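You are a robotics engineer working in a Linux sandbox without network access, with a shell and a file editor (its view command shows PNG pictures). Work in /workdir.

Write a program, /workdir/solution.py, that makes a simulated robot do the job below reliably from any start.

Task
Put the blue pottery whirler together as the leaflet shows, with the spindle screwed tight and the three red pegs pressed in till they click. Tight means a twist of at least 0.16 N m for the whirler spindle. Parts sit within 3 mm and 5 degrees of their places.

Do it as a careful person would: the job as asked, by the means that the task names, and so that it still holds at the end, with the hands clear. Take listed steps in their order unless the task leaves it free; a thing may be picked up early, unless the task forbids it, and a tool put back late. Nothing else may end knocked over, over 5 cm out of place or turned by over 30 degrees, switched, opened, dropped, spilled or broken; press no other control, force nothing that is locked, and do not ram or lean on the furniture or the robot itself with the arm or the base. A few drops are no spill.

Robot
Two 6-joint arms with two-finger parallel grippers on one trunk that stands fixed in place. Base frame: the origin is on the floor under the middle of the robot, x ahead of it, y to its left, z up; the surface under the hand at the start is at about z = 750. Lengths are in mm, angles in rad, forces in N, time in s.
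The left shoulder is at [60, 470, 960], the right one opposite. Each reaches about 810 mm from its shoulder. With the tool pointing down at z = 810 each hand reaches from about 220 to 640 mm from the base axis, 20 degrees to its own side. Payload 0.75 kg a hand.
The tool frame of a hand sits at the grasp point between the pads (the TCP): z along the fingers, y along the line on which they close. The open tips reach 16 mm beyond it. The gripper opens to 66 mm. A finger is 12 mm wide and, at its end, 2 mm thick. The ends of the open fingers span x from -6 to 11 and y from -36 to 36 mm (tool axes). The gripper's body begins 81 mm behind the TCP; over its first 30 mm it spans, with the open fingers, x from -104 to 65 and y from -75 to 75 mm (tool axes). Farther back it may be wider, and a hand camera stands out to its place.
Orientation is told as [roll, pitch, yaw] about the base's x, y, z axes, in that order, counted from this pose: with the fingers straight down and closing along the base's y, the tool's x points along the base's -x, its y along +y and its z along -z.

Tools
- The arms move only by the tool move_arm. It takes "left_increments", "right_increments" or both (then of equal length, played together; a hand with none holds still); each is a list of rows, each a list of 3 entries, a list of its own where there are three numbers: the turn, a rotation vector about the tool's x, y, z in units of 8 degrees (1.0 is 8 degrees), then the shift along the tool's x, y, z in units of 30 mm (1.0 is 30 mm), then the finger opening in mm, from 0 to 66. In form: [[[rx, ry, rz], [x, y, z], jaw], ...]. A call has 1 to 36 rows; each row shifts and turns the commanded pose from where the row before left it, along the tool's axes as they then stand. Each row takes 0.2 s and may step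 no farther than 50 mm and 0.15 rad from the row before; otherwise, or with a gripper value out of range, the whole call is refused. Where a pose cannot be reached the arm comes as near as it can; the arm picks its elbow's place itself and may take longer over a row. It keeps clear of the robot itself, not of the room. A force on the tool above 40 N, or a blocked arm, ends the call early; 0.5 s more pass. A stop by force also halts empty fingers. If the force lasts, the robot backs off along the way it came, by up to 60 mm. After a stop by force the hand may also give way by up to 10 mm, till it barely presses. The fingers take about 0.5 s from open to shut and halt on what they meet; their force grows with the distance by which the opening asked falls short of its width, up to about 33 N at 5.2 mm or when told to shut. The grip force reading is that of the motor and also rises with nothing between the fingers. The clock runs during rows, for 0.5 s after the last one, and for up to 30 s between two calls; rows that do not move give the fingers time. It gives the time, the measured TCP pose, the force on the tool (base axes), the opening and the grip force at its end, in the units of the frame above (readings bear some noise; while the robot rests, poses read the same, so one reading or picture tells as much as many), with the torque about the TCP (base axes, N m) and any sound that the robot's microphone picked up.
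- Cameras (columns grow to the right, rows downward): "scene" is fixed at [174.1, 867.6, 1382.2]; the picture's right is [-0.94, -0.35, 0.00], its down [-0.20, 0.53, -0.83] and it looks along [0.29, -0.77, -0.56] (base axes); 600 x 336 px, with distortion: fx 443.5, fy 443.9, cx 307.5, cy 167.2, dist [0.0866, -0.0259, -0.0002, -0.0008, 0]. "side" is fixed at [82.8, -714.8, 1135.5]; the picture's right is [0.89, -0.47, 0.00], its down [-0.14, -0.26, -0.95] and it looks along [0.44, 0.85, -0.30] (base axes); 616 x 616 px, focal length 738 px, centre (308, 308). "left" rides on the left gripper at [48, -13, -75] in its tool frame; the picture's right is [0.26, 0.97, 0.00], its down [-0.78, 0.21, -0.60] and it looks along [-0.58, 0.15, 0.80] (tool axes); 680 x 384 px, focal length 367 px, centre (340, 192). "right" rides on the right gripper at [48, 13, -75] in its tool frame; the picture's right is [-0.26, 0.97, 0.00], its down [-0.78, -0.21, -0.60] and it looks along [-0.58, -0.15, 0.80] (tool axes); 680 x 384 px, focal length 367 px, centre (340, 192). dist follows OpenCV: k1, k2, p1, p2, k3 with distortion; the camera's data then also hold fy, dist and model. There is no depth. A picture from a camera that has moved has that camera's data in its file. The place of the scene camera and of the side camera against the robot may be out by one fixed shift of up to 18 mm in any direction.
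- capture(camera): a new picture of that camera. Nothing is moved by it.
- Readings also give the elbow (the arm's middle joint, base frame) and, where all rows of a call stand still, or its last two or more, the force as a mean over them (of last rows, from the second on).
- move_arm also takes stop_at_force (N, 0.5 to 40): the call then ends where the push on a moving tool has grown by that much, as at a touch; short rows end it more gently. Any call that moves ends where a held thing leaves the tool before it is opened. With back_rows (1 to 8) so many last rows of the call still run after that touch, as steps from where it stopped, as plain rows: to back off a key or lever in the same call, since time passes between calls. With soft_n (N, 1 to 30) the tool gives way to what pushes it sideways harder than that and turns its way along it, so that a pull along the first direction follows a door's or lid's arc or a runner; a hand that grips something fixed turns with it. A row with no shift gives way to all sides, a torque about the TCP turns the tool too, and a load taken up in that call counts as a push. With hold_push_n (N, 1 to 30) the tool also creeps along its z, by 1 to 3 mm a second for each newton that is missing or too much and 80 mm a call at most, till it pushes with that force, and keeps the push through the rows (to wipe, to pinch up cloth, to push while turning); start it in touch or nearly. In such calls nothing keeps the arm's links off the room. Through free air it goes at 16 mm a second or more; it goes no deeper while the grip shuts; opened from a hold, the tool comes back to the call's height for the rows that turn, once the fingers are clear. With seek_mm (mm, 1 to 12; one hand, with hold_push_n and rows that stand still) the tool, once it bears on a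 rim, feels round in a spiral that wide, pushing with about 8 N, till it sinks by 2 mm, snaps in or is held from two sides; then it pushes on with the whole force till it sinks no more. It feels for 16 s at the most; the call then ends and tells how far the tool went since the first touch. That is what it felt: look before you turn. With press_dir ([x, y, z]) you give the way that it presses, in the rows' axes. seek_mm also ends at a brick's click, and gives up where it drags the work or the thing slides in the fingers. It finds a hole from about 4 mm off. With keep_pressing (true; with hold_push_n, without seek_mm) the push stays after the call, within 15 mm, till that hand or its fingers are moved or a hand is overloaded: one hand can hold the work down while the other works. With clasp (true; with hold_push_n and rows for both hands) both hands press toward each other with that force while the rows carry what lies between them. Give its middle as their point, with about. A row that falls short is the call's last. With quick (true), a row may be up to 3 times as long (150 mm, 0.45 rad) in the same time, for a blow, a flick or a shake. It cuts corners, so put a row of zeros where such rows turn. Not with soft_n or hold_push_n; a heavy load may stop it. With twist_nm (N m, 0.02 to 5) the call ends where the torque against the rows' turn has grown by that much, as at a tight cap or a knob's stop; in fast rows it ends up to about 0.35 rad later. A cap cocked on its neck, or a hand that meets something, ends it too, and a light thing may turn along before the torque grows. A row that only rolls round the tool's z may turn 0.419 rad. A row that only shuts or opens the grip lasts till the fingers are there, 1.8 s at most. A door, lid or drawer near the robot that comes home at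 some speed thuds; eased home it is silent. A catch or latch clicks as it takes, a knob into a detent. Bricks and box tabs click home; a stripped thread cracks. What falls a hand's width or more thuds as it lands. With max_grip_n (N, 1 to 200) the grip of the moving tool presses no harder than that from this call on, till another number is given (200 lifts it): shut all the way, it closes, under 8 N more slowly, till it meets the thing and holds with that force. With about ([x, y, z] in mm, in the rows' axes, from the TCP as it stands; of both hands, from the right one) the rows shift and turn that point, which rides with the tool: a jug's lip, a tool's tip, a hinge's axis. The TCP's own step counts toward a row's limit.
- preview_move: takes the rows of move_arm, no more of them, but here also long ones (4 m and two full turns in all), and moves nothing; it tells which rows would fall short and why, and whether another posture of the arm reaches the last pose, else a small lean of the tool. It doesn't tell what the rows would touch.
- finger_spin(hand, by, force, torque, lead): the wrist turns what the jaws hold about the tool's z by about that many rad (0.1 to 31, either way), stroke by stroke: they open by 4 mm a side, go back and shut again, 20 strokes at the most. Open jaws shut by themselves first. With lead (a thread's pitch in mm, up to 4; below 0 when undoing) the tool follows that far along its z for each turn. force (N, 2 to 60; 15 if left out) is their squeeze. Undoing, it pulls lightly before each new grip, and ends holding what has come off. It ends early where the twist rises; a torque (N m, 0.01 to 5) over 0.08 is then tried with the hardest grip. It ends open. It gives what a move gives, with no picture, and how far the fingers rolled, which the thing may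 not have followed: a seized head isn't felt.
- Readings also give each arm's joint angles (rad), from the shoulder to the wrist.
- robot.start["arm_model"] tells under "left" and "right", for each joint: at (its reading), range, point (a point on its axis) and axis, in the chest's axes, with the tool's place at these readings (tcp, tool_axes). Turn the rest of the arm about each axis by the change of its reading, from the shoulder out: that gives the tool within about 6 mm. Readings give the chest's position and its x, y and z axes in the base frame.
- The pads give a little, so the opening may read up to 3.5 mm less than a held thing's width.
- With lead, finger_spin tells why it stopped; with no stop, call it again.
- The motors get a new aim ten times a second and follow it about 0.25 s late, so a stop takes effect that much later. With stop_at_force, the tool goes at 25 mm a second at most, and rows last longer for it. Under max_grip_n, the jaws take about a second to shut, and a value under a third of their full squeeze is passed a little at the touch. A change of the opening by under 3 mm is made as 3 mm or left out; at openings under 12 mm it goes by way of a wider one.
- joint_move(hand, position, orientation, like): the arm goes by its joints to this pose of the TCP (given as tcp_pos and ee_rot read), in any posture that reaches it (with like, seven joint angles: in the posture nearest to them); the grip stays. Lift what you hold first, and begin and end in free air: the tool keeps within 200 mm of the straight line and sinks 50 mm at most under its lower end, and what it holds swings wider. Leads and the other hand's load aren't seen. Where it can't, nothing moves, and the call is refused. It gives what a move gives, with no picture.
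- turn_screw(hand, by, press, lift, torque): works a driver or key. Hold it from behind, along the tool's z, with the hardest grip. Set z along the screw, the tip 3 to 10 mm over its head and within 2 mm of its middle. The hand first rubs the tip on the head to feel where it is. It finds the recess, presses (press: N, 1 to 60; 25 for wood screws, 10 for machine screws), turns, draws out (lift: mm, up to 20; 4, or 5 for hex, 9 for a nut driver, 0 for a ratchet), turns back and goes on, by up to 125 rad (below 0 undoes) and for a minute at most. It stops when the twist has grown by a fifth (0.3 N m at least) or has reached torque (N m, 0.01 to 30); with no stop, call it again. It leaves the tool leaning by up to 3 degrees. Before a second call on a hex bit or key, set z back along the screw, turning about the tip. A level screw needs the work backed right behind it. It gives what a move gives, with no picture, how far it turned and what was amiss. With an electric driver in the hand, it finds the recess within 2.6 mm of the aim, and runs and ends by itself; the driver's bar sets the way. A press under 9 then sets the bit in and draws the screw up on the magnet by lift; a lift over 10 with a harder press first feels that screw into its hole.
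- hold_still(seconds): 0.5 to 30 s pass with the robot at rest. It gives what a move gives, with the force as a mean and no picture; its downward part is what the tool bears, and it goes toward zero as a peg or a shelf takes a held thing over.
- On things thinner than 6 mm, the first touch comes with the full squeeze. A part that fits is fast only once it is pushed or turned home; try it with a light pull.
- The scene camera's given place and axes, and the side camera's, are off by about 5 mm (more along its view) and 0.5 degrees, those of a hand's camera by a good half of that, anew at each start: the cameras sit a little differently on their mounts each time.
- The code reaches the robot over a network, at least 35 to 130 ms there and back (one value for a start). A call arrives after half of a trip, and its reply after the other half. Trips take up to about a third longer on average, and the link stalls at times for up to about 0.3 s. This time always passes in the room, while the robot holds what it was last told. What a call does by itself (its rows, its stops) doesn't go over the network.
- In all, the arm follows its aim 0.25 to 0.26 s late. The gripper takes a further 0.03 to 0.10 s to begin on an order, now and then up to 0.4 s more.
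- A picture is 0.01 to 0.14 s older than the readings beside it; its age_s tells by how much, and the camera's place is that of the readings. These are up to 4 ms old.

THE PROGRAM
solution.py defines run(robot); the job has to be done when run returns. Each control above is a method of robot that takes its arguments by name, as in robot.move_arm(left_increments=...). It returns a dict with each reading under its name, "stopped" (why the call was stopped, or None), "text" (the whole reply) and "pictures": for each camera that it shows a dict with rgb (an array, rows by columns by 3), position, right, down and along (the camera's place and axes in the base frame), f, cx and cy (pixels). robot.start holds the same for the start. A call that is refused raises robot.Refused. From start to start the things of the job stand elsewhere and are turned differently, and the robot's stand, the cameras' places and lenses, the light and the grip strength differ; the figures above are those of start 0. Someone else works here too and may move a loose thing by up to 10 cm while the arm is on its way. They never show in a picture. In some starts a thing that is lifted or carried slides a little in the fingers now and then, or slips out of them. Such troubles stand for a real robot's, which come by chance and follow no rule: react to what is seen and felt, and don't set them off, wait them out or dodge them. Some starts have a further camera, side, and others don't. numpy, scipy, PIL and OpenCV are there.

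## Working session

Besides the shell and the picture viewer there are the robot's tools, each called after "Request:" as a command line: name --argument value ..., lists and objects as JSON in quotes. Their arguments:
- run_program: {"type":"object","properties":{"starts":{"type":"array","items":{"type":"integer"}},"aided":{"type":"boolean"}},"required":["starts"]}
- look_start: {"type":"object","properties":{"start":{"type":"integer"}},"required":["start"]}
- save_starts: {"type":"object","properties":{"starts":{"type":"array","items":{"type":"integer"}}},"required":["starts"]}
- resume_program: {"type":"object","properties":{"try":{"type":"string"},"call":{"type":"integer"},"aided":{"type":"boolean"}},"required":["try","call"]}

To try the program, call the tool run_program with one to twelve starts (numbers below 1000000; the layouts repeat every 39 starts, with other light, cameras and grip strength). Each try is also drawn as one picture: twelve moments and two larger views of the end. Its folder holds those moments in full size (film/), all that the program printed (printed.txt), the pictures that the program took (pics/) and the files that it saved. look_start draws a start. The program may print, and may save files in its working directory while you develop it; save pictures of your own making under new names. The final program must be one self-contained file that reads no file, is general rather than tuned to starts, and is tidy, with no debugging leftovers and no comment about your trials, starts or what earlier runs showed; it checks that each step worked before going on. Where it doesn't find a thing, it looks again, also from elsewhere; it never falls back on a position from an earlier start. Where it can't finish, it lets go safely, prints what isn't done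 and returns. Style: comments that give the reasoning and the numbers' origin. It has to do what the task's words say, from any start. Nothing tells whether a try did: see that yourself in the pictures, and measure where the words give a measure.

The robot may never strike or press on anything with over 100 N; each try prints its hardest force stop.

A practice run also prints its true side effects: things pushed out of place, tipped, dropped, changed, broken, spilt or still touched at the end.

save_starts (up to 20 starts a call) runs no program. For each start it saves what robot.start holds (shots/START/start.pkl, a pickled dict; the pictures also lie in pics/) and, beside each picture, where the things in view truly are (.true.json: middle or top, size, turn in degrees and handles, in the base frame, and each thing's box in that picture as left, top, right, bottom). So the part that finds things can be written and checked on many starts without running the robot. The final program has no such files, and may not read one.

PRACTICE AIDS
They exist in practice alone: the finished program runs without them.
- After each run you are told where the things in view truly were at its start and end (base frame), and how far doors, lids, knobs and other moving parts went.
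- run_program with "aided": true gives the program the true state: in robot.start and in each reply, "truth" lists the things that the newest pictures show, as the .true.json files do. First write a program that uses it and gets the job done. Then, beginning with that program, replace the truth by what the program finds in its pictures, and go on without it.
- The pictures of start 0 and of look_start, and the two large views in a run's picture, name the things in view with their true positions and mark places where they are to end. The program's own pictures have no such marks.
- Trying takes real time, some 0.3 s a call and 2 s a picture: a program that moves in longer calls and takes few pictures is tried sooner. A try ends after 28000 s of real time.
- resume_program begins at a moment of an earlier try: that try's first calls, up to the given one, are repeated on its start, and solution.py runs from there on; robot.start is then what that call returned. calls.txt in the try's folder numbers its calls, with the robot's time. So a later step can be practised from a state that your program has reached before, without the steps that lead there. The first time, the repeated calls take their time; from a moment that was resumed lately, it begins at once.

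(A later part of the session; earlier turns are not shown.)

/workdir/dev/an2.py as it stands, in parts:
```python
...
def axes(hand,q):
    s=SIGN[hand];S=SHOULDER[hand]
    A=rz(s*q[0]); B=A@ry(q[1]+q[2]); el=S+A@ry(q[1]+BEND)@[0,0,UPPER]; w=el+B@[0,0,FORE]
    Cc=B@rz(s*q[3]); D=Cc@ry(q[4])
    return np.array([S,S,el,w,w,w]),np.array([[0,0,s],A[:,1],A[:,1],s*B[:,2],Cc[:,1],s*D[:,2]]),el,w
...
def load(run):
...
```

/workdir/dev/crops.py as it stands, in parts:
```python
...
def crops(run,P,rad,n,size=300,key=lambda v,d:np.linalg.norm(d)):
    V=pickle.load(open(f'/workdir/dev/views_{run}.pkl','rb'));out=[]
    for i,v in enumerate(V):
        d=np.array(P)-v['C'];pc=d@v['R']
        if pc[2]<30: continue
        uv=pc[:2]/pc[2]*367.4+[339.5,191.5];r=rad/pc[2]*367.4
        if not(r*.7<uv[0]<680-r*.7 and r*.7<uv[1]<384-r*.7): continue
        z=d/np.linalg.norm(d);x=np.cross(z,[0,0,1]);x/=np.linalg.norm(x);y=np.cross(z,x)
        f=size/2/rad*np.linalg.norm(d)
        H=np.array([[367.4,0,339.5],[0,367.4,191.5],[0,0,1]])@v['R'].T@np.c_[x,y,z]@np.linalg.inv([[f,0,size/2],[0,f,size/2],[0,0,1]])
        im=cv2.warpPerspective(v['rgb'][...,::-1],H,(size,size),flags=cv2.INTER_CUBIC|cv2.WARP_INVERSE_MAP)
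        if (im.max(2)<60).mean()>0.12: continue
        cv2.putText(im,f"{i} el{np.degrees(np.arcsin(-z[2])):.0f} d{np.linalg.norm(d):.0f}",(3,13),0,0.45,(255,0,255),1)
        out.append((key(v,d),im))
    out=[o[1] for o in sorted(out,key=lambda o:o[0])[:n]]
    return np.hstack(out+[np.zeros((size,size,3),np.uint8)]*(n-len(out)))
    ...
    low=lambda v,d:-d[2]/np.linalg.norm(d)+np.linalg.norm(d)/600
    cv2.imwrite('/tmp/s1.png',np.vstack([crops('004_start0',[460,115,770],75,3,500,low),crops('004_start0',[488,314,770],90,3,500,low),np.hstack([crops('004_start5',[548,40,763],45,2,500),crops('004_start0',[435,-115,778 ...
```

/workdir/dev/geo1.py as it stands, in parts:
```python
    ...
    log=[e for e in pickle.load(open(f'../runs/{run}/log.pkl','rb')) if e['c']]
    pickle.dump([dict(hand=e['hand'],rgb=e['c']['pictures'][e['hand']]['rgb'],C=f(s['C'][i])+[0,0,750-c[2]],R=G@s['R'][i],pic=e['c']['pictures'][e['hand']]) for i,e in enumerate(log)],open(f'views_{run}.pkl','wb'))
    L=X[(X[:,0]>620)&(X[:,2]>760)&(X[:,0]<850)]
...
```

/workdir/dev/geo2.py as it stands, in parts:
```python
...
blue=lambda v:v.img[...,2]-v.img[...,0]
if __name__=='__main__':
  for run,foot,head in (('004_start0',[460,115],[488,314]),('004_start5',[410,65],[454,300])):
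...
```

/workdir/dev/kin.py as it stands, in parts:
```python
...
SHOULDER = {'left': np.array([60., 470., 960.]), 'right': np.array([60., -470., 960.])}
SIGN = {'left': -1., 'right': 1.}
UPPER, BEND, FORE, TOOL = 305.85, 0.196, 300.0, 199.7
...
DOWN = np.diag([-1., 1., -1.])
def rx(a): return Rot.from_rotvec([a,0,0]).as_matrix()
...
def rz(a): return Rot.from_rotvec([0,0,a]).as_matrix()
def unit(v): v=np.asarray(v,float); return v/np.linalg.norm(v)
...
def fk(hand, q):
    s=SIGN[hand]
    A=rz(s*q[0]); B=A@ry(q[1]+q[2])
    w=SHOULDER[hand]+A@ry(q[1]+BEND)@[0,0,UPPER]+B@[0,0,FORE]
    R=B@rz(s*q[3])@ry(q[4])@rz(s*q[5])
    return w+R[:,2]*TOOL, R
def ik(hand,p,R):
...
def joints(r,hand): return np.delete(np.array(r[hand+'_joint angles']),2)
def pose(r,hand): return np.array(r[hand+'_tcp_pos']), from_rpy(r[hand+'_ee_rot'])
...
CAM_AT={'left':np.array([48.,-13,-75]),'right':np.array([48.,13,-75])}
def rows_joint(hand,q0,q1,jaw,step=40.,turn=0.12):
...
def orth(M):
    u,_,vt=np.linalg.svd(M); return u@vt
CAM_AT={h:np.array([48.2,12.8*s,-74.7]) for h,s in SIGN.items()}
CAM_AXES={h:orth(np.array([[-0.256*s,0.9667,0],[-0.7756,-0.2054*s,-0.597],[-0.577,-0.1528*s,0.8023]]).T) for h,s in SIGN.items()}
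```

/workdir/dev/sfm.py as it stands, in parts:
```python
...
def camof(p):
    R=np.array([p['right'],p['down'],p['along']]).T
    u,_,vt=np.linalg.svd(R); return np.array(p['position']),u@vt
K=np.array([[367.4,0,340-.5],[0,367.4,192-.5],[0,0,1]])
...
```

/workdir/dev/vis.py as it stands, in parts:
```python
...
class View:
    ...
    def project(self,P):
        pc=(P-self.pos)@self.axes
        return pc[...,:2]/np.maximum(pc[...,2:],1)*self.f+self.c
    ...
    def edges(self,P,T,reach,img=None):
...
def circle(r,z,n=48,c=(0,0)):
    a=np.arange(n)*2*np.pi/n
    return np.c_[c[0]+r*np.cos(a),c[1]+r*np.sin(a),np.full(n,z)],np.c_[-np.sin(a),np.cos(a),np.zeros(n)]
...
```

```bash
cd /workdir/dev; cat > an4.py <<'E'
from an2 import *
from scipy.optimize import least_squares
# gauge fixed by the truth: foot and head places
GG={'004_start0':([461.17,110.7,750.7],[491.97,309.97],[460,115,750],[488,314]),'004_start5':([411.6,63.73,750.5],[456.1,298.7],[410,65,750],[454,300])}
for run,(f,h,ft,ht) in GG.items():
    D,s=load(run);V=pickle.load(open(f'views_{run}.pkl','rb'))
    a=np.arctan2(*(np.array(ht)-ft[:2])[::-1])-np.arctan2(*(np.array(h)-f[:2])[::-1]);G=rz(a)
    for hand in SIGN:
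        I=[i for i,d in enumerate(D) if d['h']==hand]
        Q=np.array([D[i]['q'] for i in I]);C=np.array([G@(V[i]['C']-f)+ft for i in I]);Rc=np.array([G@V[i]['R'] for i in I])
        sg=SIGN[hand]
        RZ=lambda a:Rot.from_rotvec(np.outer(a,[0,0,1])).as_matrix();RY=lambda a:Rot.from_rotvec(np.outer(a,[0,1,0])).as_matrix()
        for name,sig in (('base',np.r_[[2]*6,[3]*3,[.4]*3,[5]*3,[1,1,1e-3],[1e-3]*2]),('links',np.r_[[2]*6,[3]*3,[.4]*3,[1e-3]*6,[3]*2]),('both',np.r_[[2]*6,[3]*3,[.4]*3,[5]*3,[1,1,1e-3],[3]*2]),('none',np.r_[[2]*6,[3]*3,[.4]*3,[1e-3]*8])):
            def res(u):
                x=u*sig;q=Q+x[:6]/57.3
                A=Rot.from_rotvec(x[15:18]/57.3).as_matrix()@RZ(sg*q[:,0]);B=A@RY(q[:,1]+q[:,2])
                w=SHOULDER[hand]+x[12:15]+A@RY(q[:,1]+BEND)@[0,0,UPPER+x[18]]+B@[0,0,FORE+x[19]]
                R=B@RZ(sg*q[:,3])@RY(q[:,4])@RZ(sg*q[:,5])
                c=w+R@(CAM_AT[hand]+x[6:9]+[0,0,TOOL]);M=R@Rot.from_rotvec(x[9:12]/57.3).as_matrix()@CAM_AXES[hand]
                return np.r_[np.c_[(c-C)*4,Rot.from_matrix(M@Rc.transpose(0,2,1)).as_rotvec()*57.3*20].ravel(),u]
            o=least_squares(res,np.zeros(20),loss='soft_l1');x=o.x*sig
            print(run[-1],hand[0],name,round(o.cost),'off',x[:6],'cam',x[6:12],'base',x[12:17],'links',x[18:])
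E
python3 an4.py
```

```text
0 l base 78 off [-0.15  0.11 -0.62 -0.03 -0.8  -0.11] cam [ 1.89  1.36 -4.05  0.09  0.04 -0.02] base [-6.17 -1.81 -0.18  0.17  0.25] links [-0.  0.]
0 l links 352 off [ 0.42  0.37 -0.45 -0.02 -0.98  0.43] cam [ 2.13  0.7  -5.54  0.13  0.03 -0.03] base [-0. -0. -0.  0. -0.] links [-1.95 -1.96]
0 l both 78 off [-0.15  0.11 -0.62 -0.03 -0.8  -0.11] cam [ 1.87  1.37 -3.94  0.09  0.04 -0.02] base [-6.33 -1.69  0.02  0.16  0.25] links [-0.04  0.21]
0 l none 513 off [ 0.42 -0.37  0.51 -0.   -1.16  0.39] cam [ 1.83  0.99 -2.97  0.12  0.03 -0.04] base [-0.  0. -0.  0. -0.] links [-0. -0.]
0 r base 72 off [ 0.29 -0.15 -0.12 -0.68  1.86 -2.67] cam [-0.15 -0.98 -5.12 -0.11 -0.05 -0.05] base [ 6.94 -0.08 -1.2  -0.2   0.17] links [-0.  0.]
0 r links 309 off [-0.3   0.24 -0.3  -0.42  1.88 -3.3 ] cam [-0.32 -1.43 -3.6   0.01 -0.02 -0.05] base [ 0. -0.  0.  0.  0.] links [1.14 1.79]
0 r both 71 off [ 0.29 -0.11 -0.14 -0.67  1.86 -2.67] cam [-0.16 -0.98 -5.01 -0.11 -0.05 -0.05] base [ 6.85 -0.22 -0.72 -0.2   0.16] links [-0.3   0.28]
0 r none 494 off [-0.3   0.89 -1.4  -0.38  2.25 -3.32] cam [-0.43 -1.76 -4.37  0.02 -0.02 -0.05] base [0. 0. 0. 0. 0.] links [0. 0.]
5 l base 82 off [-0.51 -0.51  0.28  1.6  -0.59 -2.58] cam [ 0.34 -1.48 -1.94 -0.13  0.05  0.08] base [-2.02  1.23 -3.78 -0.09 -0.15] links [-0.  0.]
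5 l links 179 off [-0.43 -0.4   0.24  1.57 -0.83 -2.55] cam [ 0.58 -1.8  -2.52 -0.13  0.04  0.09] base [-0.  0. -0.  0. -0.] links [-3.16 -0.78]
5 l both 81 off [-0.51 -0.5   0.27  1.61 -0.6  -2.58] cam [ 0.41 -1.51 -2.33 -0.13  0.05  0.08] base [-1.63  0.8  -3.86 -0.09 -0.16] links [-0.44 -0.28]
5 l none 353 off [-0.48 -1.05  1.14  1.57 -1.05 -2.63] cam [ 0.14 -1.43  0.74 -0.13  0.04  0.08] base [-0.  0. -0. -0. -0.] links [-0. -0.]
5 r base 77 off [ 0.04 -0.18 -0.53  0.06  1.12 -1.26] cam [ 3.55  4.01 -2.46  0.32  0.24 -0.07] base [-0.13 -0.49 -3.45 -0.07 -0.  ] links [ 0. -0.]
5 r links 133 off [ 0.02  0.16 -0.66  0.04  0.99 -1.3 ] cam [ 3.49  3.99 -2.06  0.33  0.25 -0.07] base [-0. -0. -0.  0. -0.] links [-1.82 -0.03]
5 r both 77 off [ 0.04 -0.19 -0.52  0.07  1.12 -1.26] cam [ 3.59  4.03 -2.7   0.32  0.24 -0.07] base [ 0.14 -0.11 -3.71 -0.07 -0.  ] links [-0.11 -0.3 ]
5 r none 228 off [-0.01 -0.22 -0.05  0.05  0.79 -1.36] cam [ 3.31  3.95 -0.45  0.34  0.27 -0.07] base [-0. -0. -0.  0.  0.] links [-0. -0.]
```

```bash
cd /workdir
cat > dev/e4.py <<'E'
import pickle
def run(robot):
    rng=np.random.default_rng(2)
    r=robot.start
    log=[]
    body=np.array([[x,y,z] for x in(-104,65) for y in(-75,75) for z in(-81,-130)]+[[0,36,16],[0,-36,16]],float)
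    def safe(h,q):
        p,R=fk(h,q); B=p+body@R.T
        return B[:,2].min()>812 and np.all(B[:,0]<620+0.5*(B[:,2]-750)) and np.all((B[:,0]>225)|(B[:,2]>900))
    cmd={h:ik(h,*pose(r,h))[0] for h in SIGN}
    def go(h,q,jaw=66):
        rows=rows_joint(h,cmd[h],q,jaw)
        while rows:
            r=robot.move_arm(**{h+'_increments':rows[:36]}); rows=rows[36:]
            if r['stopped']: print('STOP',r['stopped'])
        cmd[h]=q
        return r
    park={'left':ik('left',np.array([300,450,1050.]),DOWN)[0],'right':ik('right',np.array([300,-450,1050.]),DOWN)[0]}
    go('right',park['right'])
    for h,T in (('left',[('peg',[316,171,758],7,0),('head',[488,314,790],7,50)]),('right',[('spindle',[315,-166,763],9,10),('washer',[360,-115,780],5,0),('ring',[435,-115,780],4,0),('board',[450,-85,770],4,140)])):
      for name,tgt,N,extra in T:
        n=0;tries=0
        while n<N:
            tries+=1
            tilt=rng.uniform(0,0.9); az=rng.uniform(-np.pi,np.pi)
            R=Rot.from_rotvec(tilt*np.array([np.cos(az),np.sin(az),0])).as_matrix()@rz(rng.uniform(-np.pi,np.pi))@DOWN
            look=R@unit([-0.38,0.13*(1 if h=='left' else -1),0.91])
            if n%2==0 and look[2]<-0.7 and not extra>100: continue
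            if look[2]>-0.4: continue
            p=np.array(tgt)-look*(rng.uniform(135,160+tries/200)+extra)-R@CAM_AT[h]
            qs=[q for q in ik(h,p,R) if q[4]>0.3 and q[2]>0.5 and abs(q[3])<1.3]
            if not qs: continue
            q=qs[0]
            if not safe(h,q) or not all(safe(h,cmd[h]+(q-cmd[h])*t) for t in np.linspace(0.1,1,12)): continue
            r=go(h,q)
            c=robot.capture(camera=h)
            log.append(dict(hand=h,name=name,r=r,c=c))
            n+=1;tries=0
      p,R=fk(h,cmd[h]); q=cmd[h].copy();q[1]-=0.35;go(h,q)
      go(h,park[h])
    # gripper seen by the other hand
    go('right',ik('right',np.array([380,-110,1000.]),rx(1.0)@rz(np.pi/2)@DOWN)[0])
    for yaw,jaw in((0,66),(0,20),(np.pi/2,66),(-np.pi/2,66),(-np.pi/2,20)):
        r=go('left',ik('left',np.array([380,140,960.]),rz(yaw)@DOWN)[0],jaw)
        log.append(dict(hand='right',name='gripper',r=r,c=robot.capture(camera='right'),side=robot.capture(camera='side')))
    go('right',park['right']);go('left',park['left'])
    log.append(dict(hand='scene',name='scene',r=r,c=robot.capture(camera='scene')))
    pickle.dump(log,open('log.pkl','wb'))
    # is the foot loose? grip the boss and lift / drag
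    go('left',ik('left',np.array([460,115,900.]),DOWN)[0])
    r=go('left',ik('left',np.array([460,115,830.]),DOWN)[0]);print(r['left_tcp_pos'],r['left_contact_force'])
    r=go('left',ik('left',np.array([460,115,796.]),DOWN)[0]);print(r['left_tcp_pos'],r['left_contact_force'])
    r=robot.move_arm(left_increments=[[[0,0,0],[0,0,0],0]]*4);print(r['left_tcp_pos'],r['left_contact_force'],r['left_width'],r['left_gripper_force'])
    for z in range(806,880,10):
        r=go('left',ik('left',np.array([460,115,z]),DOWN)[0],0);print(z,r['left_tcp_pos'],r['left_contact_force'],r['left_width'],r['stopped'],[t for t in r['truth'] if 'foot' in t['name']])
E
cat dev/kin.py dev/e4.py > solution.py
```

```text
(no output)
```

Request:
run_program --starts '[0]' --aided true

```text
start 0: the program ran to its end; ended at 195 s after 109 calls; force stops 0; side effects: none; picture: runs/006_start0/film.png
truly, at the start (base frame, mm): bearing washer middle [360.0, -115.0, 779.0], turned 90.0 degrees; ball ring middle [435.0, -115.0, 780.0], turned 90.0 degrees; bearing washer middle [510.0, -115.0, 779.0], turned 90.0 degrees; spoked whirler head middle [488.0, 314.0, 770.0], turned -133.0 degrees; whirler spindle middle [315.0, -166.0, 763.0], turned 85.0 degrees; centring peg middle [334.0, 22.0, 758.0], turned -149.0 degrees; centring peg middle [316.0, 171.0, 758.0], turned -140.0 degrees; centring peg middle [641.0, -187.0, 758.0], turned 162.0 degrees; whirler parts board middle [450.0, -85.0, 765.0], turned -90.0 degrees; cast whirler foot middle [460.0, 115.0, 771.0], turned -90.0 degrees
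truly, at the end (base frame, mm): bearing washer middle [360.0, -115.0, 779.0], turned 90.0 degrees; ball ring middle [435.0, -115.0, 780.0], turned 90.0 degrees; bearing washer middle [510.0, -115.0, 779.0], turned 90.0 degrees; spoked whirler head middle [488.0, 314.0, 770.0], turned -133.0 degrees; whirler spindle middle [315.0, -166.0, 763.0], turned 85.0 degrees; centring peg middle [334.0, 22.0, 758.0], turned -149.0 degrees; centring peg middle [316.0, 171.0, 758.0], turned -140.0 degrees; centring peg middle [641.0, -187.0, 758.0], turned 162.0 degrees; cast whirler foot middle [443.0, 125.0, 771.0], turned -90.0 degrees; whirler parts board middle [450.0, -85.0, 765.0], turned -90.0 degrees; leaflet middle [756.0, 176.0, 883.0], turned -84.0 degrees
[464.0, 113.2, 839.3] [0.4, -0.1, 1.7]
[465.0, 112.7, 804.4] [1.6, 0.0, 1.4]
[466.1, 115.7, 802.3] [-3.0, 4.0, 4.9] 47.9 33.3
806 [466.0, 115.8, 802.3] [3.1, -1.3, -5.2] 47.9 None [{'name': 'cast whirler foot', 'centre': [461.0, 112.0, 771.0], 'size': [136.0, 136.0, 42.0], 'yaw': -91.0, 'tilt': 0, 'foot_top_z': [750.0, 792.0]}]
816 [461.8, 118.8, 802.8] [-1.8, 2.6, -10.4] 47.9 None [{'name': 'cast whirler foot', 'centre': [456.0, 115.0, 771.0], 'size': [136.0, 136.0, 42.0], 'yaw': -90.0, 'tilt': 0, 'foot_top_z': [750.0, 792.0]}]
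826 [459.2, 120.4, 803.1] [6.2, -3.8, -14.7] 47.9 None [{'name': 'cast whirler foot', 'centre': [454.0, 116.0, 771.0], 'size': [136.0, 136.0, 42.0], 'yaw': -90.0, 'tilt': 0, 'foot_top_z': [750.0, 792.0]}]
836 [455.6, 123.0, 803.3] [10.3, -7.4, -16.6] 47.9 None [{'name': 'cast whirler foot', 'centre': [450.0, 119.0, 771.0], 'size': [136.0, 136.0, 42.0], 'yaw': -90.0, 'tilt': 0, 'foot_top_z': [750.0, 792.0]}]
846 [453.0, 125.0, 803.9] [13.2, -12.2, -22.3] 47.9 None [{'name': 'cast whirler foot', 'centre': [447.0, 122.0, 771.0], 'size': [136.0, 136.0, 42.0], 'yaw': -90.0, 'tilt': 0, 'foot_top_z': [750.0, 792.0]}]
STOP stopped in row 1 (left hand): the held thing left the tool; the commanded pose is now the measured one
856 [457.8, 117.1, 845.7] [1.7, -2.0, -0.3] 0.0 stopped in row 1 (left hand): the held thing left the tool; the commanded pose is now the measured one [{'name': 'cast whirler foot', 'centre': [443.0, 125.0, 771.0], 'size': [136.0, 136.0, 42.0], 'yaw': -90.0, 'tilt': 0, 'foot_top_z': [750.0, 792.0]}]
STOP stopped in row 1 (left hand): the held thing left the tool; the commanded pose is now the measured one
866 [455.6, 118.7, 846.5] [2.5, -1.7, 1.5] 0.0 stopped in row 1 (left hand): the held thing left the tool; the commanded pose is now the measured one [{'name': 'cast whirler foot', 'centre': [443.0, 125.0, 771.0], 'size': [136.0, 136.0, 42.0], 'yaw': -90.0, 'tilt': 0, 'foot_top_z': [750.0, 792.0]}]
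876 [453.1, 120.7, 847.8] [-1.2, 1.9, -3.4] 0.0 None [{'name': 'cast whirler foot', 'centre': [443.0, 125.0, 771.0], 'size': [136.0, 136.0, 42.0], 'yaw': -90.0, 'tilt': 0, 'foot_top_z': [750.0, 792.0]}]
```

```bash
cd /workdir/dev
cat > geo3.py <<'E'
from vis import *
import pickle
CAL={'left':dict(off=[-0.15,0.11,-0.62,-0.03,-0.8,-0.11],cam=[1.89,1.36,-4.05,0.09,0.04,-0.02],base=[-6.17,-1.81,-0.18,0.17,0.25,0]),
'right':dict(off=[0.29,-0.15,-0.12,-0.68,1.86,-2.67],cam=[-0.15,-0.98,-5.12,-0.11,-0.05,-0.05],base=[6.94,-0.08,-1.2,-0.2,0.17,0])}
def true_tool(h,q):
    k=CAL[h];p,R=fk(h,q+np.radians(k['off']));B=Rot.from_rotvec(np.radians(k['base'][3:])).as_matrix()
    return SHOULDER[h]+k['base'][:3]+B@(p-SHOULDER[h]),B@R
def mkview(h,pic,q0):
    R=orth(np.array([pic['right'],pic['down'],pic['along']]).T)@CAM_AXES[h].T;p=pic['position']-R@CAM_AT[h]
    q=min(ik(h,p,R) or [q0],key=lambda x:np.abs(x-q0).sum());k=CAL[h]
    p,R=true_tool(h,q)
    v=View(pic['rgb'],p+R@(CAM_AT[h]+k['cam'][:3]),R@Rot.from_rotvec(np.radians(k['cam'][3:])).as_matrix()@CAM_AXES[h]);v.tool=(p,R)
    return v
log=pickle.load(open('../runs/006_start0/log.pkl','rb'))
VV={}
for e in log:
    if e['hand']!='scene':
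        v=mkview(e['hand'],e['c']['pictures'][e['hand']],joints(e['r'],e['hand']));v.e=e
        VV.setdefault(e['name'],[]).append(v)
def crop(v,P,rad,size,lines=()):
    d=np.array(P)-v.pos
    z=d/np.linalg.norm(d);x=np.cross(z,[0,0,1]);x/=np.linalg.norm(x);y=np.cross(z,x)
    f=size/2/rad*np.linalg.norm(d)
    H=np.array([[v.f,0,v.c[0]],[0,v.f,v.c[1]],[0,0,1]])@v.axes.T@np.c_[x,y,z]@np.linalg.inv([[f,0,size/2],[0,f,size/2],[0,0,1]])
    im=cv2.warpPerspective(v.rgb[...,::-1],H,(size,size),flags=cv2.INTER_CUBIC|cv2.WARP_INVERSE_MAP)
    for L in lines:
        pc=(L-v.pos)@np.c_[x,y,z];uv=pc[:,:2]/pc[:,2:]*f+size/2
        for u in uv: cv2.circle(im,(int(u[0]*4),int(u[1]*4)),4,(0,255,0),-1,cv2.LINE_AA,2)
    cv2.putText(im,f"el{np.degrees(np.arcsin(-z[2])):.0f} d{np.linalg.norm(d):.0f}",(3,13),0,0.45,(255,0,255),1)
    return im
if __name__=='__main__':
    cv2.imwrite('/tmp/s1.png',np.vstack([np.hstack([crop(v,[316,171,758],28,360) for v in VV['peg'][:5]]),np.hstack([crop(v,[315,-166,763],45,360) for v in VV['spindle'][:5]]),
      np.hstack([crop(v,[360,-115,780],26,360) for v in VV['washer'][:3]]+[crop(v,[435,-115,780],26,360) for v in VV['ring'][:2]])]))
    print(log[-2]['side']['pictures']['side']['rgb'].shape)
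    ims=[]
    for v in VV['gripper']:
        p,R=true_tool('left',joints(v.e['r'],'left'))
        side=abs(R[:,1]@unit(v.pos-p))>0.5
        g=np.array([[a,0,-b] if side else [0,a,-b] for a in range(-120,121,20) for b in range(-20,201,20)],float)
        im=cv2.convertScaleAbs(crop(v,p+R@[0,0,-60],130,600,[p+g@R.T]),alpha=1.6);ims.append(im)
    cv2.imwrite('/tmp/s2.png',np.hstack([ims[0],ims[2],ims[4]]))
E
python3 geo3.py
```

```text
(616, 616, 3)
```

View /tmp/s1.png

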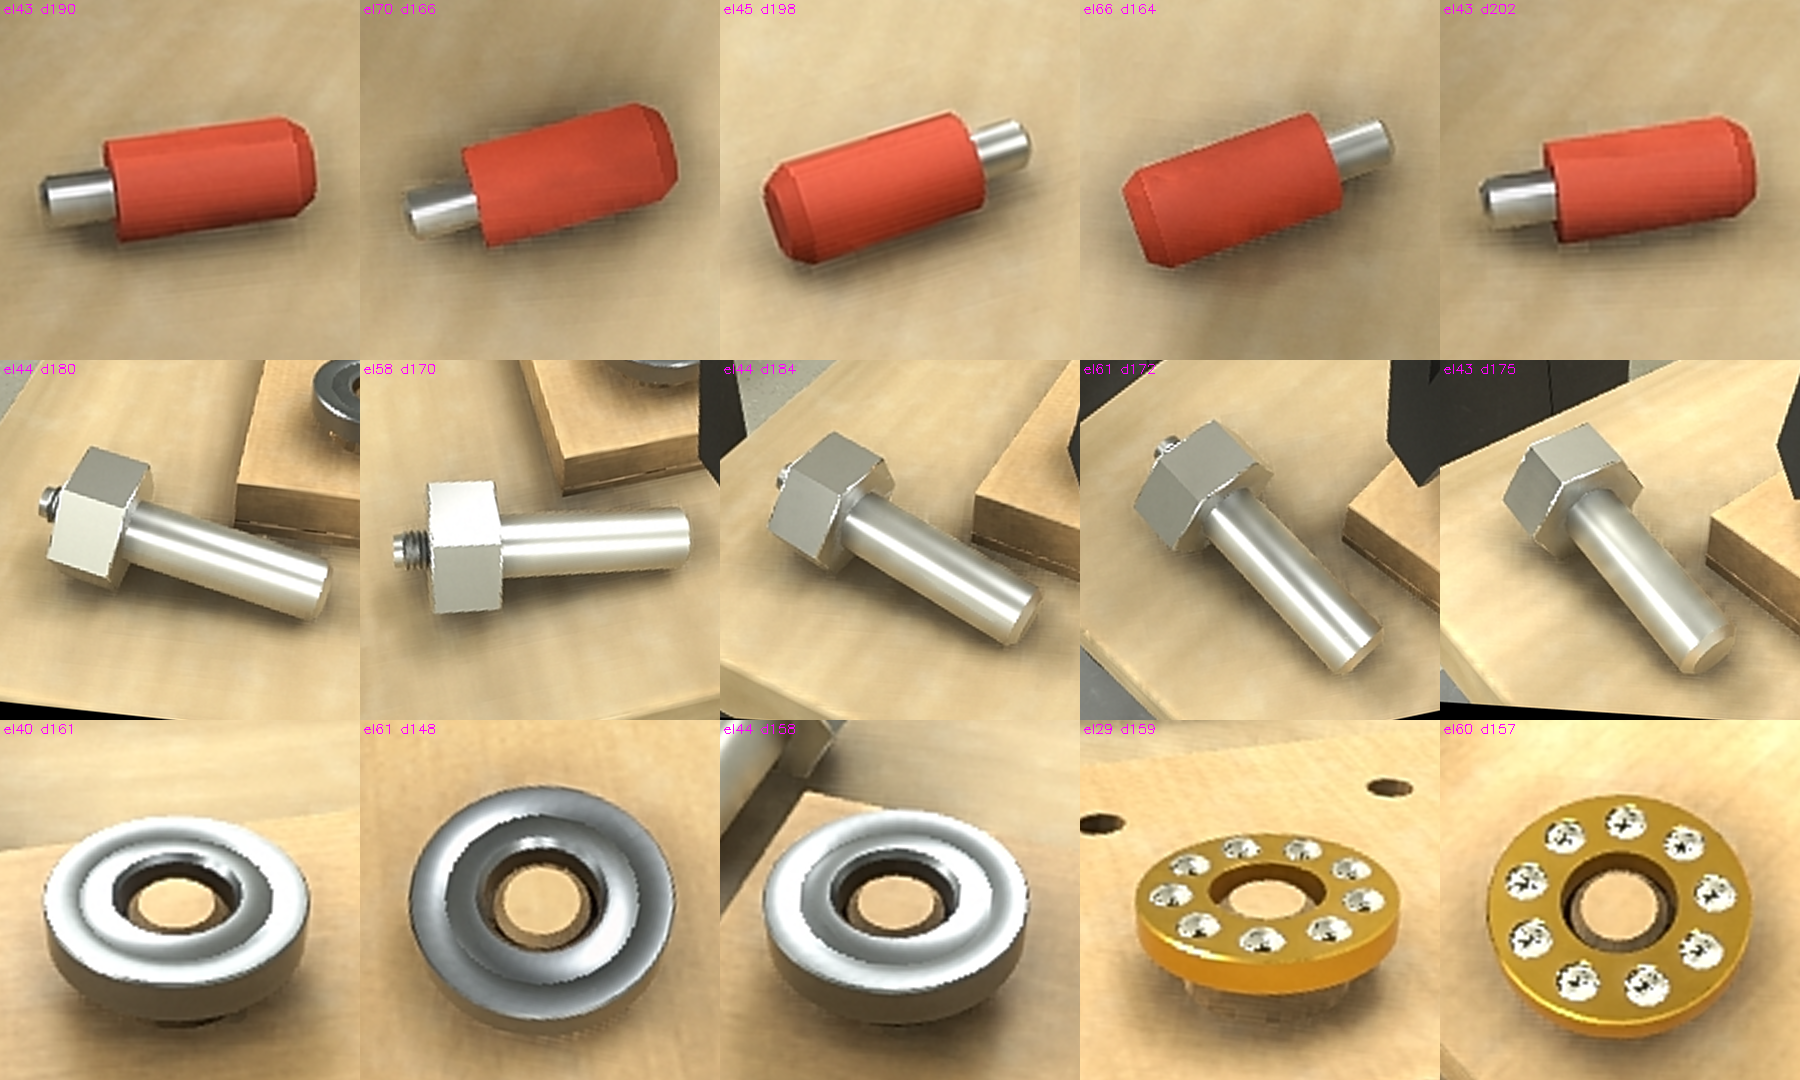

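View /tmp/s2.png

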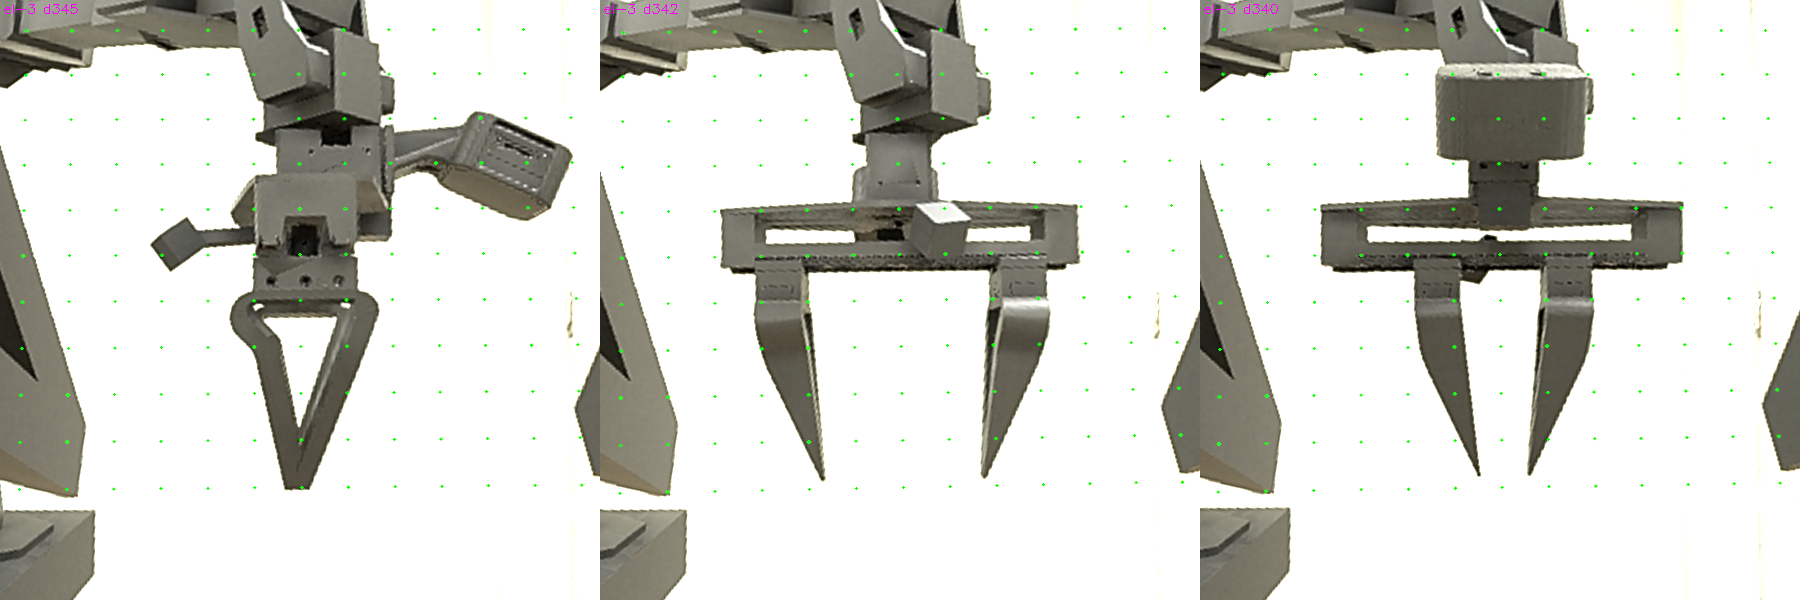

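```bash
cd /workdir/dev
cat > shapes.py <<'E'
from vis import *
class Piece:
    def __init__(self, profile, outline=None, at=(0,0), step=3.):
        self.profile=np.array(profile,float); self.at=np.array([at[0],at[1],0.])
        self.round=outline is None
        if self.round:
            n=72 if self.profile[:,0].max()>30 else 32
            a=np.arange(n)*2*np.pi/n; outline=np.c_[np.cos(a),np.sin(a)]*(1+(np.pi/n)**2/2.5)
        O=np.array(outline,float); side=np.roll(O,-1,0)-O
        self.walls=np.c_[side[:,1],-side[:,0]]; self.walls/=(self.walls*O).sum(1)[:,None]
        d=np.roll(self.profile,-1,0)-self.profile
        self.faces=np.c_[d[:,1],-d[:,0]]/np.linalg.norm(d,axis=1)[:,None]
        V=np.array([np.c_[O*r,np.full(len(O),z)] for r,z in self.profile])+self.at
        N=np.array([np.c_[self.walls*a,np.full(len(O),b)] for a,b in self.faces]); N/=np.linalg.norm(N,axis=2,keepdims=True)
        rows=[]
        for i in range(len(V)):
            for j in range(len(O)):
                for end,other in ((V[i,(j+1)%len(O)],N[i-1,j]),(V[(i+1)%len(V),j],N[i,j-1])):
                    t=end-V[i,j];length=np.linalg.norm(t)
                    if length<0.3 or N[i,j]@other>0.99999 or np.hypot(*((end+V[i,j])/2-self.at)[:2])<0.1: continue
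                    k=max(1,round(length/step))
                    rows+=[(V[i,j]+t*(m+.5)/k,t/length,N[i,j],other) for m in range(k)]
        self.edges=np.array(rows)
    def depth(self,P):
        P=P-self.at
        r=np.hypot(P[...,0],P[...,1]) if self.round else (P[...,:2]@self.walls.T).max(-1)
        d=np.stack([r,P[...,2]],-1)@self.faces.T-(self.faces*self.profile).sum(1)
        if not self.round: d=d*np.where(np.abs(self.faces[:,0])>.5,1/np.linalg.norm(self.walls,axis=1).max(),1)
        on_axis=(self.profile[:,0]==0)&(np.roll(self.profile[:,0],-1)==0)
        return d[...,~on_axis].max(-1)
class Shape:
    def __init__(self,*pieces,crease=60):
        self.pieces=pieces
        E=[]
        for p in pieces:
            keep=np.ones(len(p.edges),bool)
            for o in pieces:
                if o is not p: keep&=o.depth(p.edges[:,0])>0.05
            E.append(p.edges[keep])
        self.edges=np.vstack(E)
        self.sharp=(self.edges[:,2]*self.edges[:,3]).sum(1)<np.cos(np.radians(crease-1))
    def depth(self,P): return np.min([p.depth(P) for p in self.pieces],0)
    def seen(self,eye):
        P,T,A,B=self.edges.transpose(1,0,2);v=eye-P;v/=np.linalg.norm(v,axis=1)[:,None]
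        a,b=(A*v).sum(1)>0,(B*v).sum(1)>0
        i=np.nonzero((a!=b)|(a&b&self.sharp))[0]
        hidden=(self.depth(P[i,None]+v[i,None]*np.geomspace(1,70,14)[:,None])<-0.15).any(1)
        return i[~hidden]
def solid(*pts): return [(0,pts[0][1]),*pts,(0,pts[-1][1])]
HEX=np.array([[np.cos(a),np.sin(a)] for a in np.arange(6)*np.pi/3])/np.cos(np.pi/6)
E
cat > geo4.py <<'E'
from geo3 import *
from shapes import *
from scipy.optimize import least_squares
np.set_printoptions(precision=2,suppress=True,linewidth=200)
def geofit(make,g0,p0,R0,V,sig,name,rad,reach=(5,4,3,2,2,1.5),show=(0,1,2,3,4),gs=2):
    x=np.r_[np.zeros(6),g0].astype(float);g0=np.array(g0,float);n=len(x)
    x=np.r_[x,np.zeros(2*len(V))]
    def place(x,E): 
        R=R0@Rot.from_rotvec(x[3:6]/57.3).as_matrix();return p0+x[:3]+E[:,0]@R.T,E[:,1]@R.T,R
    for re in reach:
        sh=make(*x[6:n]);P,T,R=place(x,sh.edges);obs=[]
        for k,v in enumerate(V):
            i=sh.seen((v.pos-p0-x[:3])@R);sft=v.axes[:,:2]@x[n+2*k:n+2*k+2];hit,nn,s=v.edges(P[i]+sft,T[i],re);ok=s>14
            obs.append((v,i[ok],hit[ok],nn[ok]))
        def f(x,sh=None):
            P=place(x,(sh or make(*x[6:n])).edges)[0]
            return np.concatenate([((v.project(P[i]+v.axes[:,:2]@x[n+2*k:n+2*k+2])-h)*nn).sum(1) for k,(v,i,h,nn) in enumerate(obs)])
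        r=f(x,sh);J=np.array([(f(x+1e-4*e,None if 6<=j<n else sh)-r)/1e-4 for j,e in enumerate(np.eye(len(x)))]).T
        S=np.r_[sig,[gs]*len(g0),[0.25]*(2*len(V))];x0=np.r_[np.zeros(6),g0,np.zeros(2*len(V))];d=np.zeros(len(x))
        for it in range(10):
            w=1/(1+((r+J@d)/(re/4))**2)
            d=-np.linalg.solve(J.T@(J*w[:,None])+np.diag(1/S**2),J.T@(w*r)+(x-x0)/S**2)
        x+=d
    print(name,'pose',x[:6],'geo',x[6:n],'n',len(r),'med',np.median(np.abs(r)).round(2))
    sh=make(*x[6:n]);P,T,R=place(x,sh.edges)
    return np.hstack([crop(V[k],p0+R0@[0,0,CEN.get(name,0)],rad,360,[P[sh.seen((V[k].pos-p0-x[:3])@R)]+V[k].axes[:,:2]@x[n+2*k:n+2*k+2]]) for k in show])
CEN={}
def axisR(a,roll=0):
    z=unit(a);y=unit(np.cross(Z,z));return np.c_[np.cross(y,z),y,z]@rz(roll)
peg=lambda r,z0,z1,c,rp,zp,cp:Shape(Piece(solid((r,z0),(r,z1-c),(r-c,z1))),Piece(solid((rp-cp,zp),(rp,zp+cp),(rp,z0+0.5))))
spin=lambda h,z0,z1,r,z2,c,rt,zt:Shape(Piece(solid((h,z0),(h,z1)),HEX),Piece(solid((r,z1-.5),(r,z2-c),(r-c,z2))),Piece(solid((rt,zt),(rt,z0+.5))))
wash=lambda ro,ri,z0,z1:Shape(Piece([(ri,z0),(ro,z0),(ro,z1),(ri,z1)]))
if __name__=='__main__':
    a=np.radians(-140+180-15)
    best=[]
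    ims=[geofit(peg,[8,-10,21,3,4,-21,1],np.array([316,171,758.]),axisR([np.cos(a),np.sin(a),0]),VV['peg'],[3,3,3,8,8,.01],'peg',28,reach=(8,6,4,3,2,1.5),gs=.3)]
    a=np.radians(-5)
    ims+=[geofit(spin,[15,-28,-11,8,37,1.5,5,-37],np.array([315,-166,763.]),axisR([np.cos(a),np.sin(a),-0.14]),VV['spindle'],[3,3,3,8,8,30],'spindle',45,reach=(8,6,4,3,2,1.5),gs=.3)]
    ims+=[np.hstack([geofit(wash,[19,8.7,-3.5,3.5],np.array([360,-115,779.5]),np.eye(3),VV['washer'],[3,3,.01,.01,.01,.01],'washer',26,show=(0,1,2)),geofit(wash,[19,8.7,-2.5,2.5],np.array([435,-115,780]),np.eye(3),VV['ring'],[3,3,.01,.01,.01,.01],'ring',26,show=(0,1))])]
    cv2.imwrite('/tmp/s1.png',np.vstack(ims))
E
grep -o '"name": "centring peg"[^}]*' ../shots/0/pics/000_left.true.json; time python3 geo4.py
```

```text
"name": "centring peg", "centre": [334.0, 22.0, 758.0], "size": [16.0, 16.0, 42.0], "yaw": -149.0, "tilt": 90, "foot_top_z": [750.0, 766.0]
"name": "centring peg", "centre": [316.0, 171.0, 758.0], "size": [16.0, 16.0, 42.0], "yaw": -140.0, "tilt": 90, "foot_top_z": [750.0, 766.0], "box": [419, 0, 442, 20]
"name": "centring peg", "centre": [641.0, -187.0, 758.0], "size": [16.0, 16.0, 42.0], "yaw": 162.0, "tilt": 90, "foot_top_z": [750.0, 766.0]Traceback (most recent call last):
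  File "/workdir/dev/geo4.py", line 36, in <module>
    ims=[geofit(peg,[8,-10,21,3,4,-21,1],np.array([316,171,758.]),axisR([np.cos(a),np.sin(a),0]),VV['peg'],[3,3,3,8,8,.01],'peg',28,reach=(8,6,4,3,2,1.5),gs=.3)]
         ~~~~~~^^^^^^^^^^^^^^^^^^^^^^^^^^^^^^^^^^^^^^^^^^^^^^^^^^^^^^^^^^^^^^^^^^^^^^^^^^^^^^^^^^^^^^^^^^^^^^^^^^^^^^^^^^^^^^^^^^^^^^^^^^^^^^^^^^^^^^^^^^^^^^^^^
  File "/workdir/dev/geo4.py", line 18, in geofit
    r=f(x,sh);J=np.array([(f(x+1e-4*e,None if 6<=j<n else sh)-r)/1e-4 for j,e in enumerate(np.eye(len(x)))]).T
                           ~^^^^^^^^^^^^^^^^^^^^^^^^^^^^^^^^^
  File "/workdir/dev/geo4.py", line 17, in f
    return np.concatenate([((v.project(P[i]+v.axes[:,:2]@x[n+2*k:n+2*k+2])-h)*nn).sum(1) for k,(v,i,h,nn) in enumerate(obs)])
                                       ~^^^
IndexError: index 615 is out of bounds for axis 0 with size 608

real	0m1.364s
user	0m1.375s
sys	0m0.197s
```

View /tmp/s1.png

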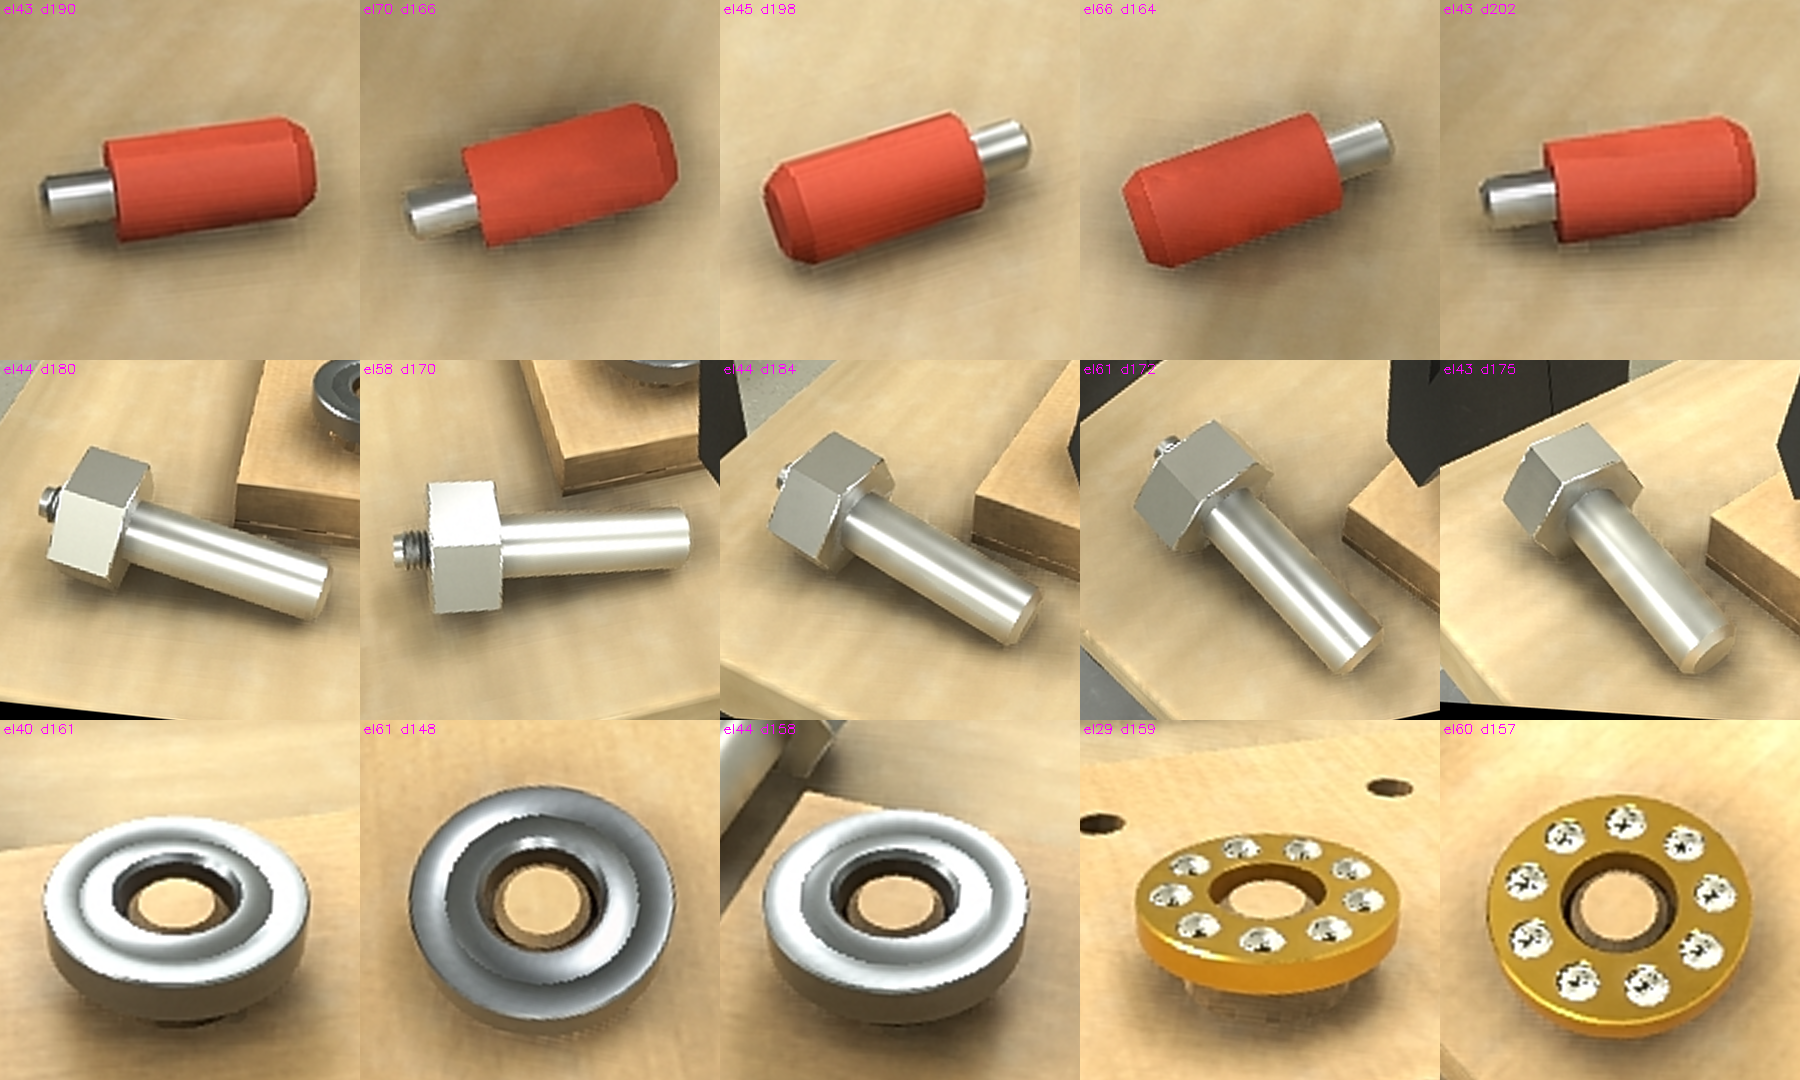

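```bash
cd /workdir/dev; sed -i 's/k=max(1,round(length\/step))/k=max(1,int(length\/step+0.4321))/' shapes.py; python3 - <<'E'
s=open('geo4.py').read()
s=s[:s.index("if __name__")]+'''
def yaws(sh,p,V,dz,rolls=(0,)):
    out=[]
    for a in np.radians(np.arange(0,360,4)):
      for ro in rolls:
        R=axisR([np.cos(a),np.sin(a),dz],ro);sc=0
        for v in V[:5]:
            i=sh.seen((v.pos-p)@R);sc+=np.minimum(v.edges(p+sh.edges[i,0]@R.T,sh.edges[i,1]@R.T,2)[2],50).mean()
        out.append((sc,a,ro))
    sc,a,ro=max(out);print('yaw',np.degrees(a),ro);return axisR([np.cos(a),np.sin(a),dz],ro)
if __name__=='__main__':
    g=[8,-10,21,3,4,-21,1];p=np.array([316,171,758.])
    ims=[geofit(peg,g,p,yaws(peg(*g),p,VV['peg'],0),VV['peg'],[3,3,3,8,8,.01],'peg',28,reach=(4,3,3,2,2,1.5,1.5),gs=1)]
    g=[15,-28,-11,8,37,1.5,5,-37];p=np.array([315,-166,763.])
    ims+=[geofit(spin,g,p,yaws(spin(*g),p,VV['spindle'],-.14,(0,np.pi/6)),VV['spindle'],[3,3,3,8,8,30],'spindle',45,reach=(4,3,3,2,2,1.5,1.5),gs=1)]
    ims+=[np.hstack([geofit(wash,[19,8.7,-3.5,3.5],np.array([360,-115,779.5]),np.eye(3),VV['washer'],[3,3,.01,.01,.01,.01],'washer',26,show=(0,1,2)),geofit(wash,[19,8.7,-2.5,2.5],np.array([435,-115,780]),np.eye(3),VV['ring'],[3,3,.01,.01,.01,.01],'ring',26,show=(0,1))])]
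    cv2.imwrite('/tmp/s1.png',cv2.resize(np.vstack(ims),None,fx=.8,fy=.8,interpolation=cv2.INTER_AREA))
'''
open('geo4.py','w').write(s)
E
time python3 geo4.py
```

```text
yaw 40.0 0
peg pose [-0.12 -0.1  -0.37 -0.25 -0.23  0.  ] geo [  7.94 -10.44  20.69   2.48   3.92 -20.27   0.08] n 542 med 0.15
yaw 0.0 0.5235987755982988
spindle pose [-0.22 -0.77 -0.74  4.49 -1.94  0.86] geo [ 14.95 -27.73 -11.94   7.99  36.57   0.72   4.02 -35.9 ] n 1083 med 0.25
washer pose [ 0.35 -0.47 -0.    0.   -0.    0.  ] geo [18.85  9.33 -4.2   2.67] n 442 med 0.28
ring pose [ 0.79 -0.92 -0.   -0.    0.   -0.  ] geo [18.74  8.36 -3.28  1.99] n 379 med 0.21
real	0m6.362s
user	0m7.035s
sys	0m0.327s
```

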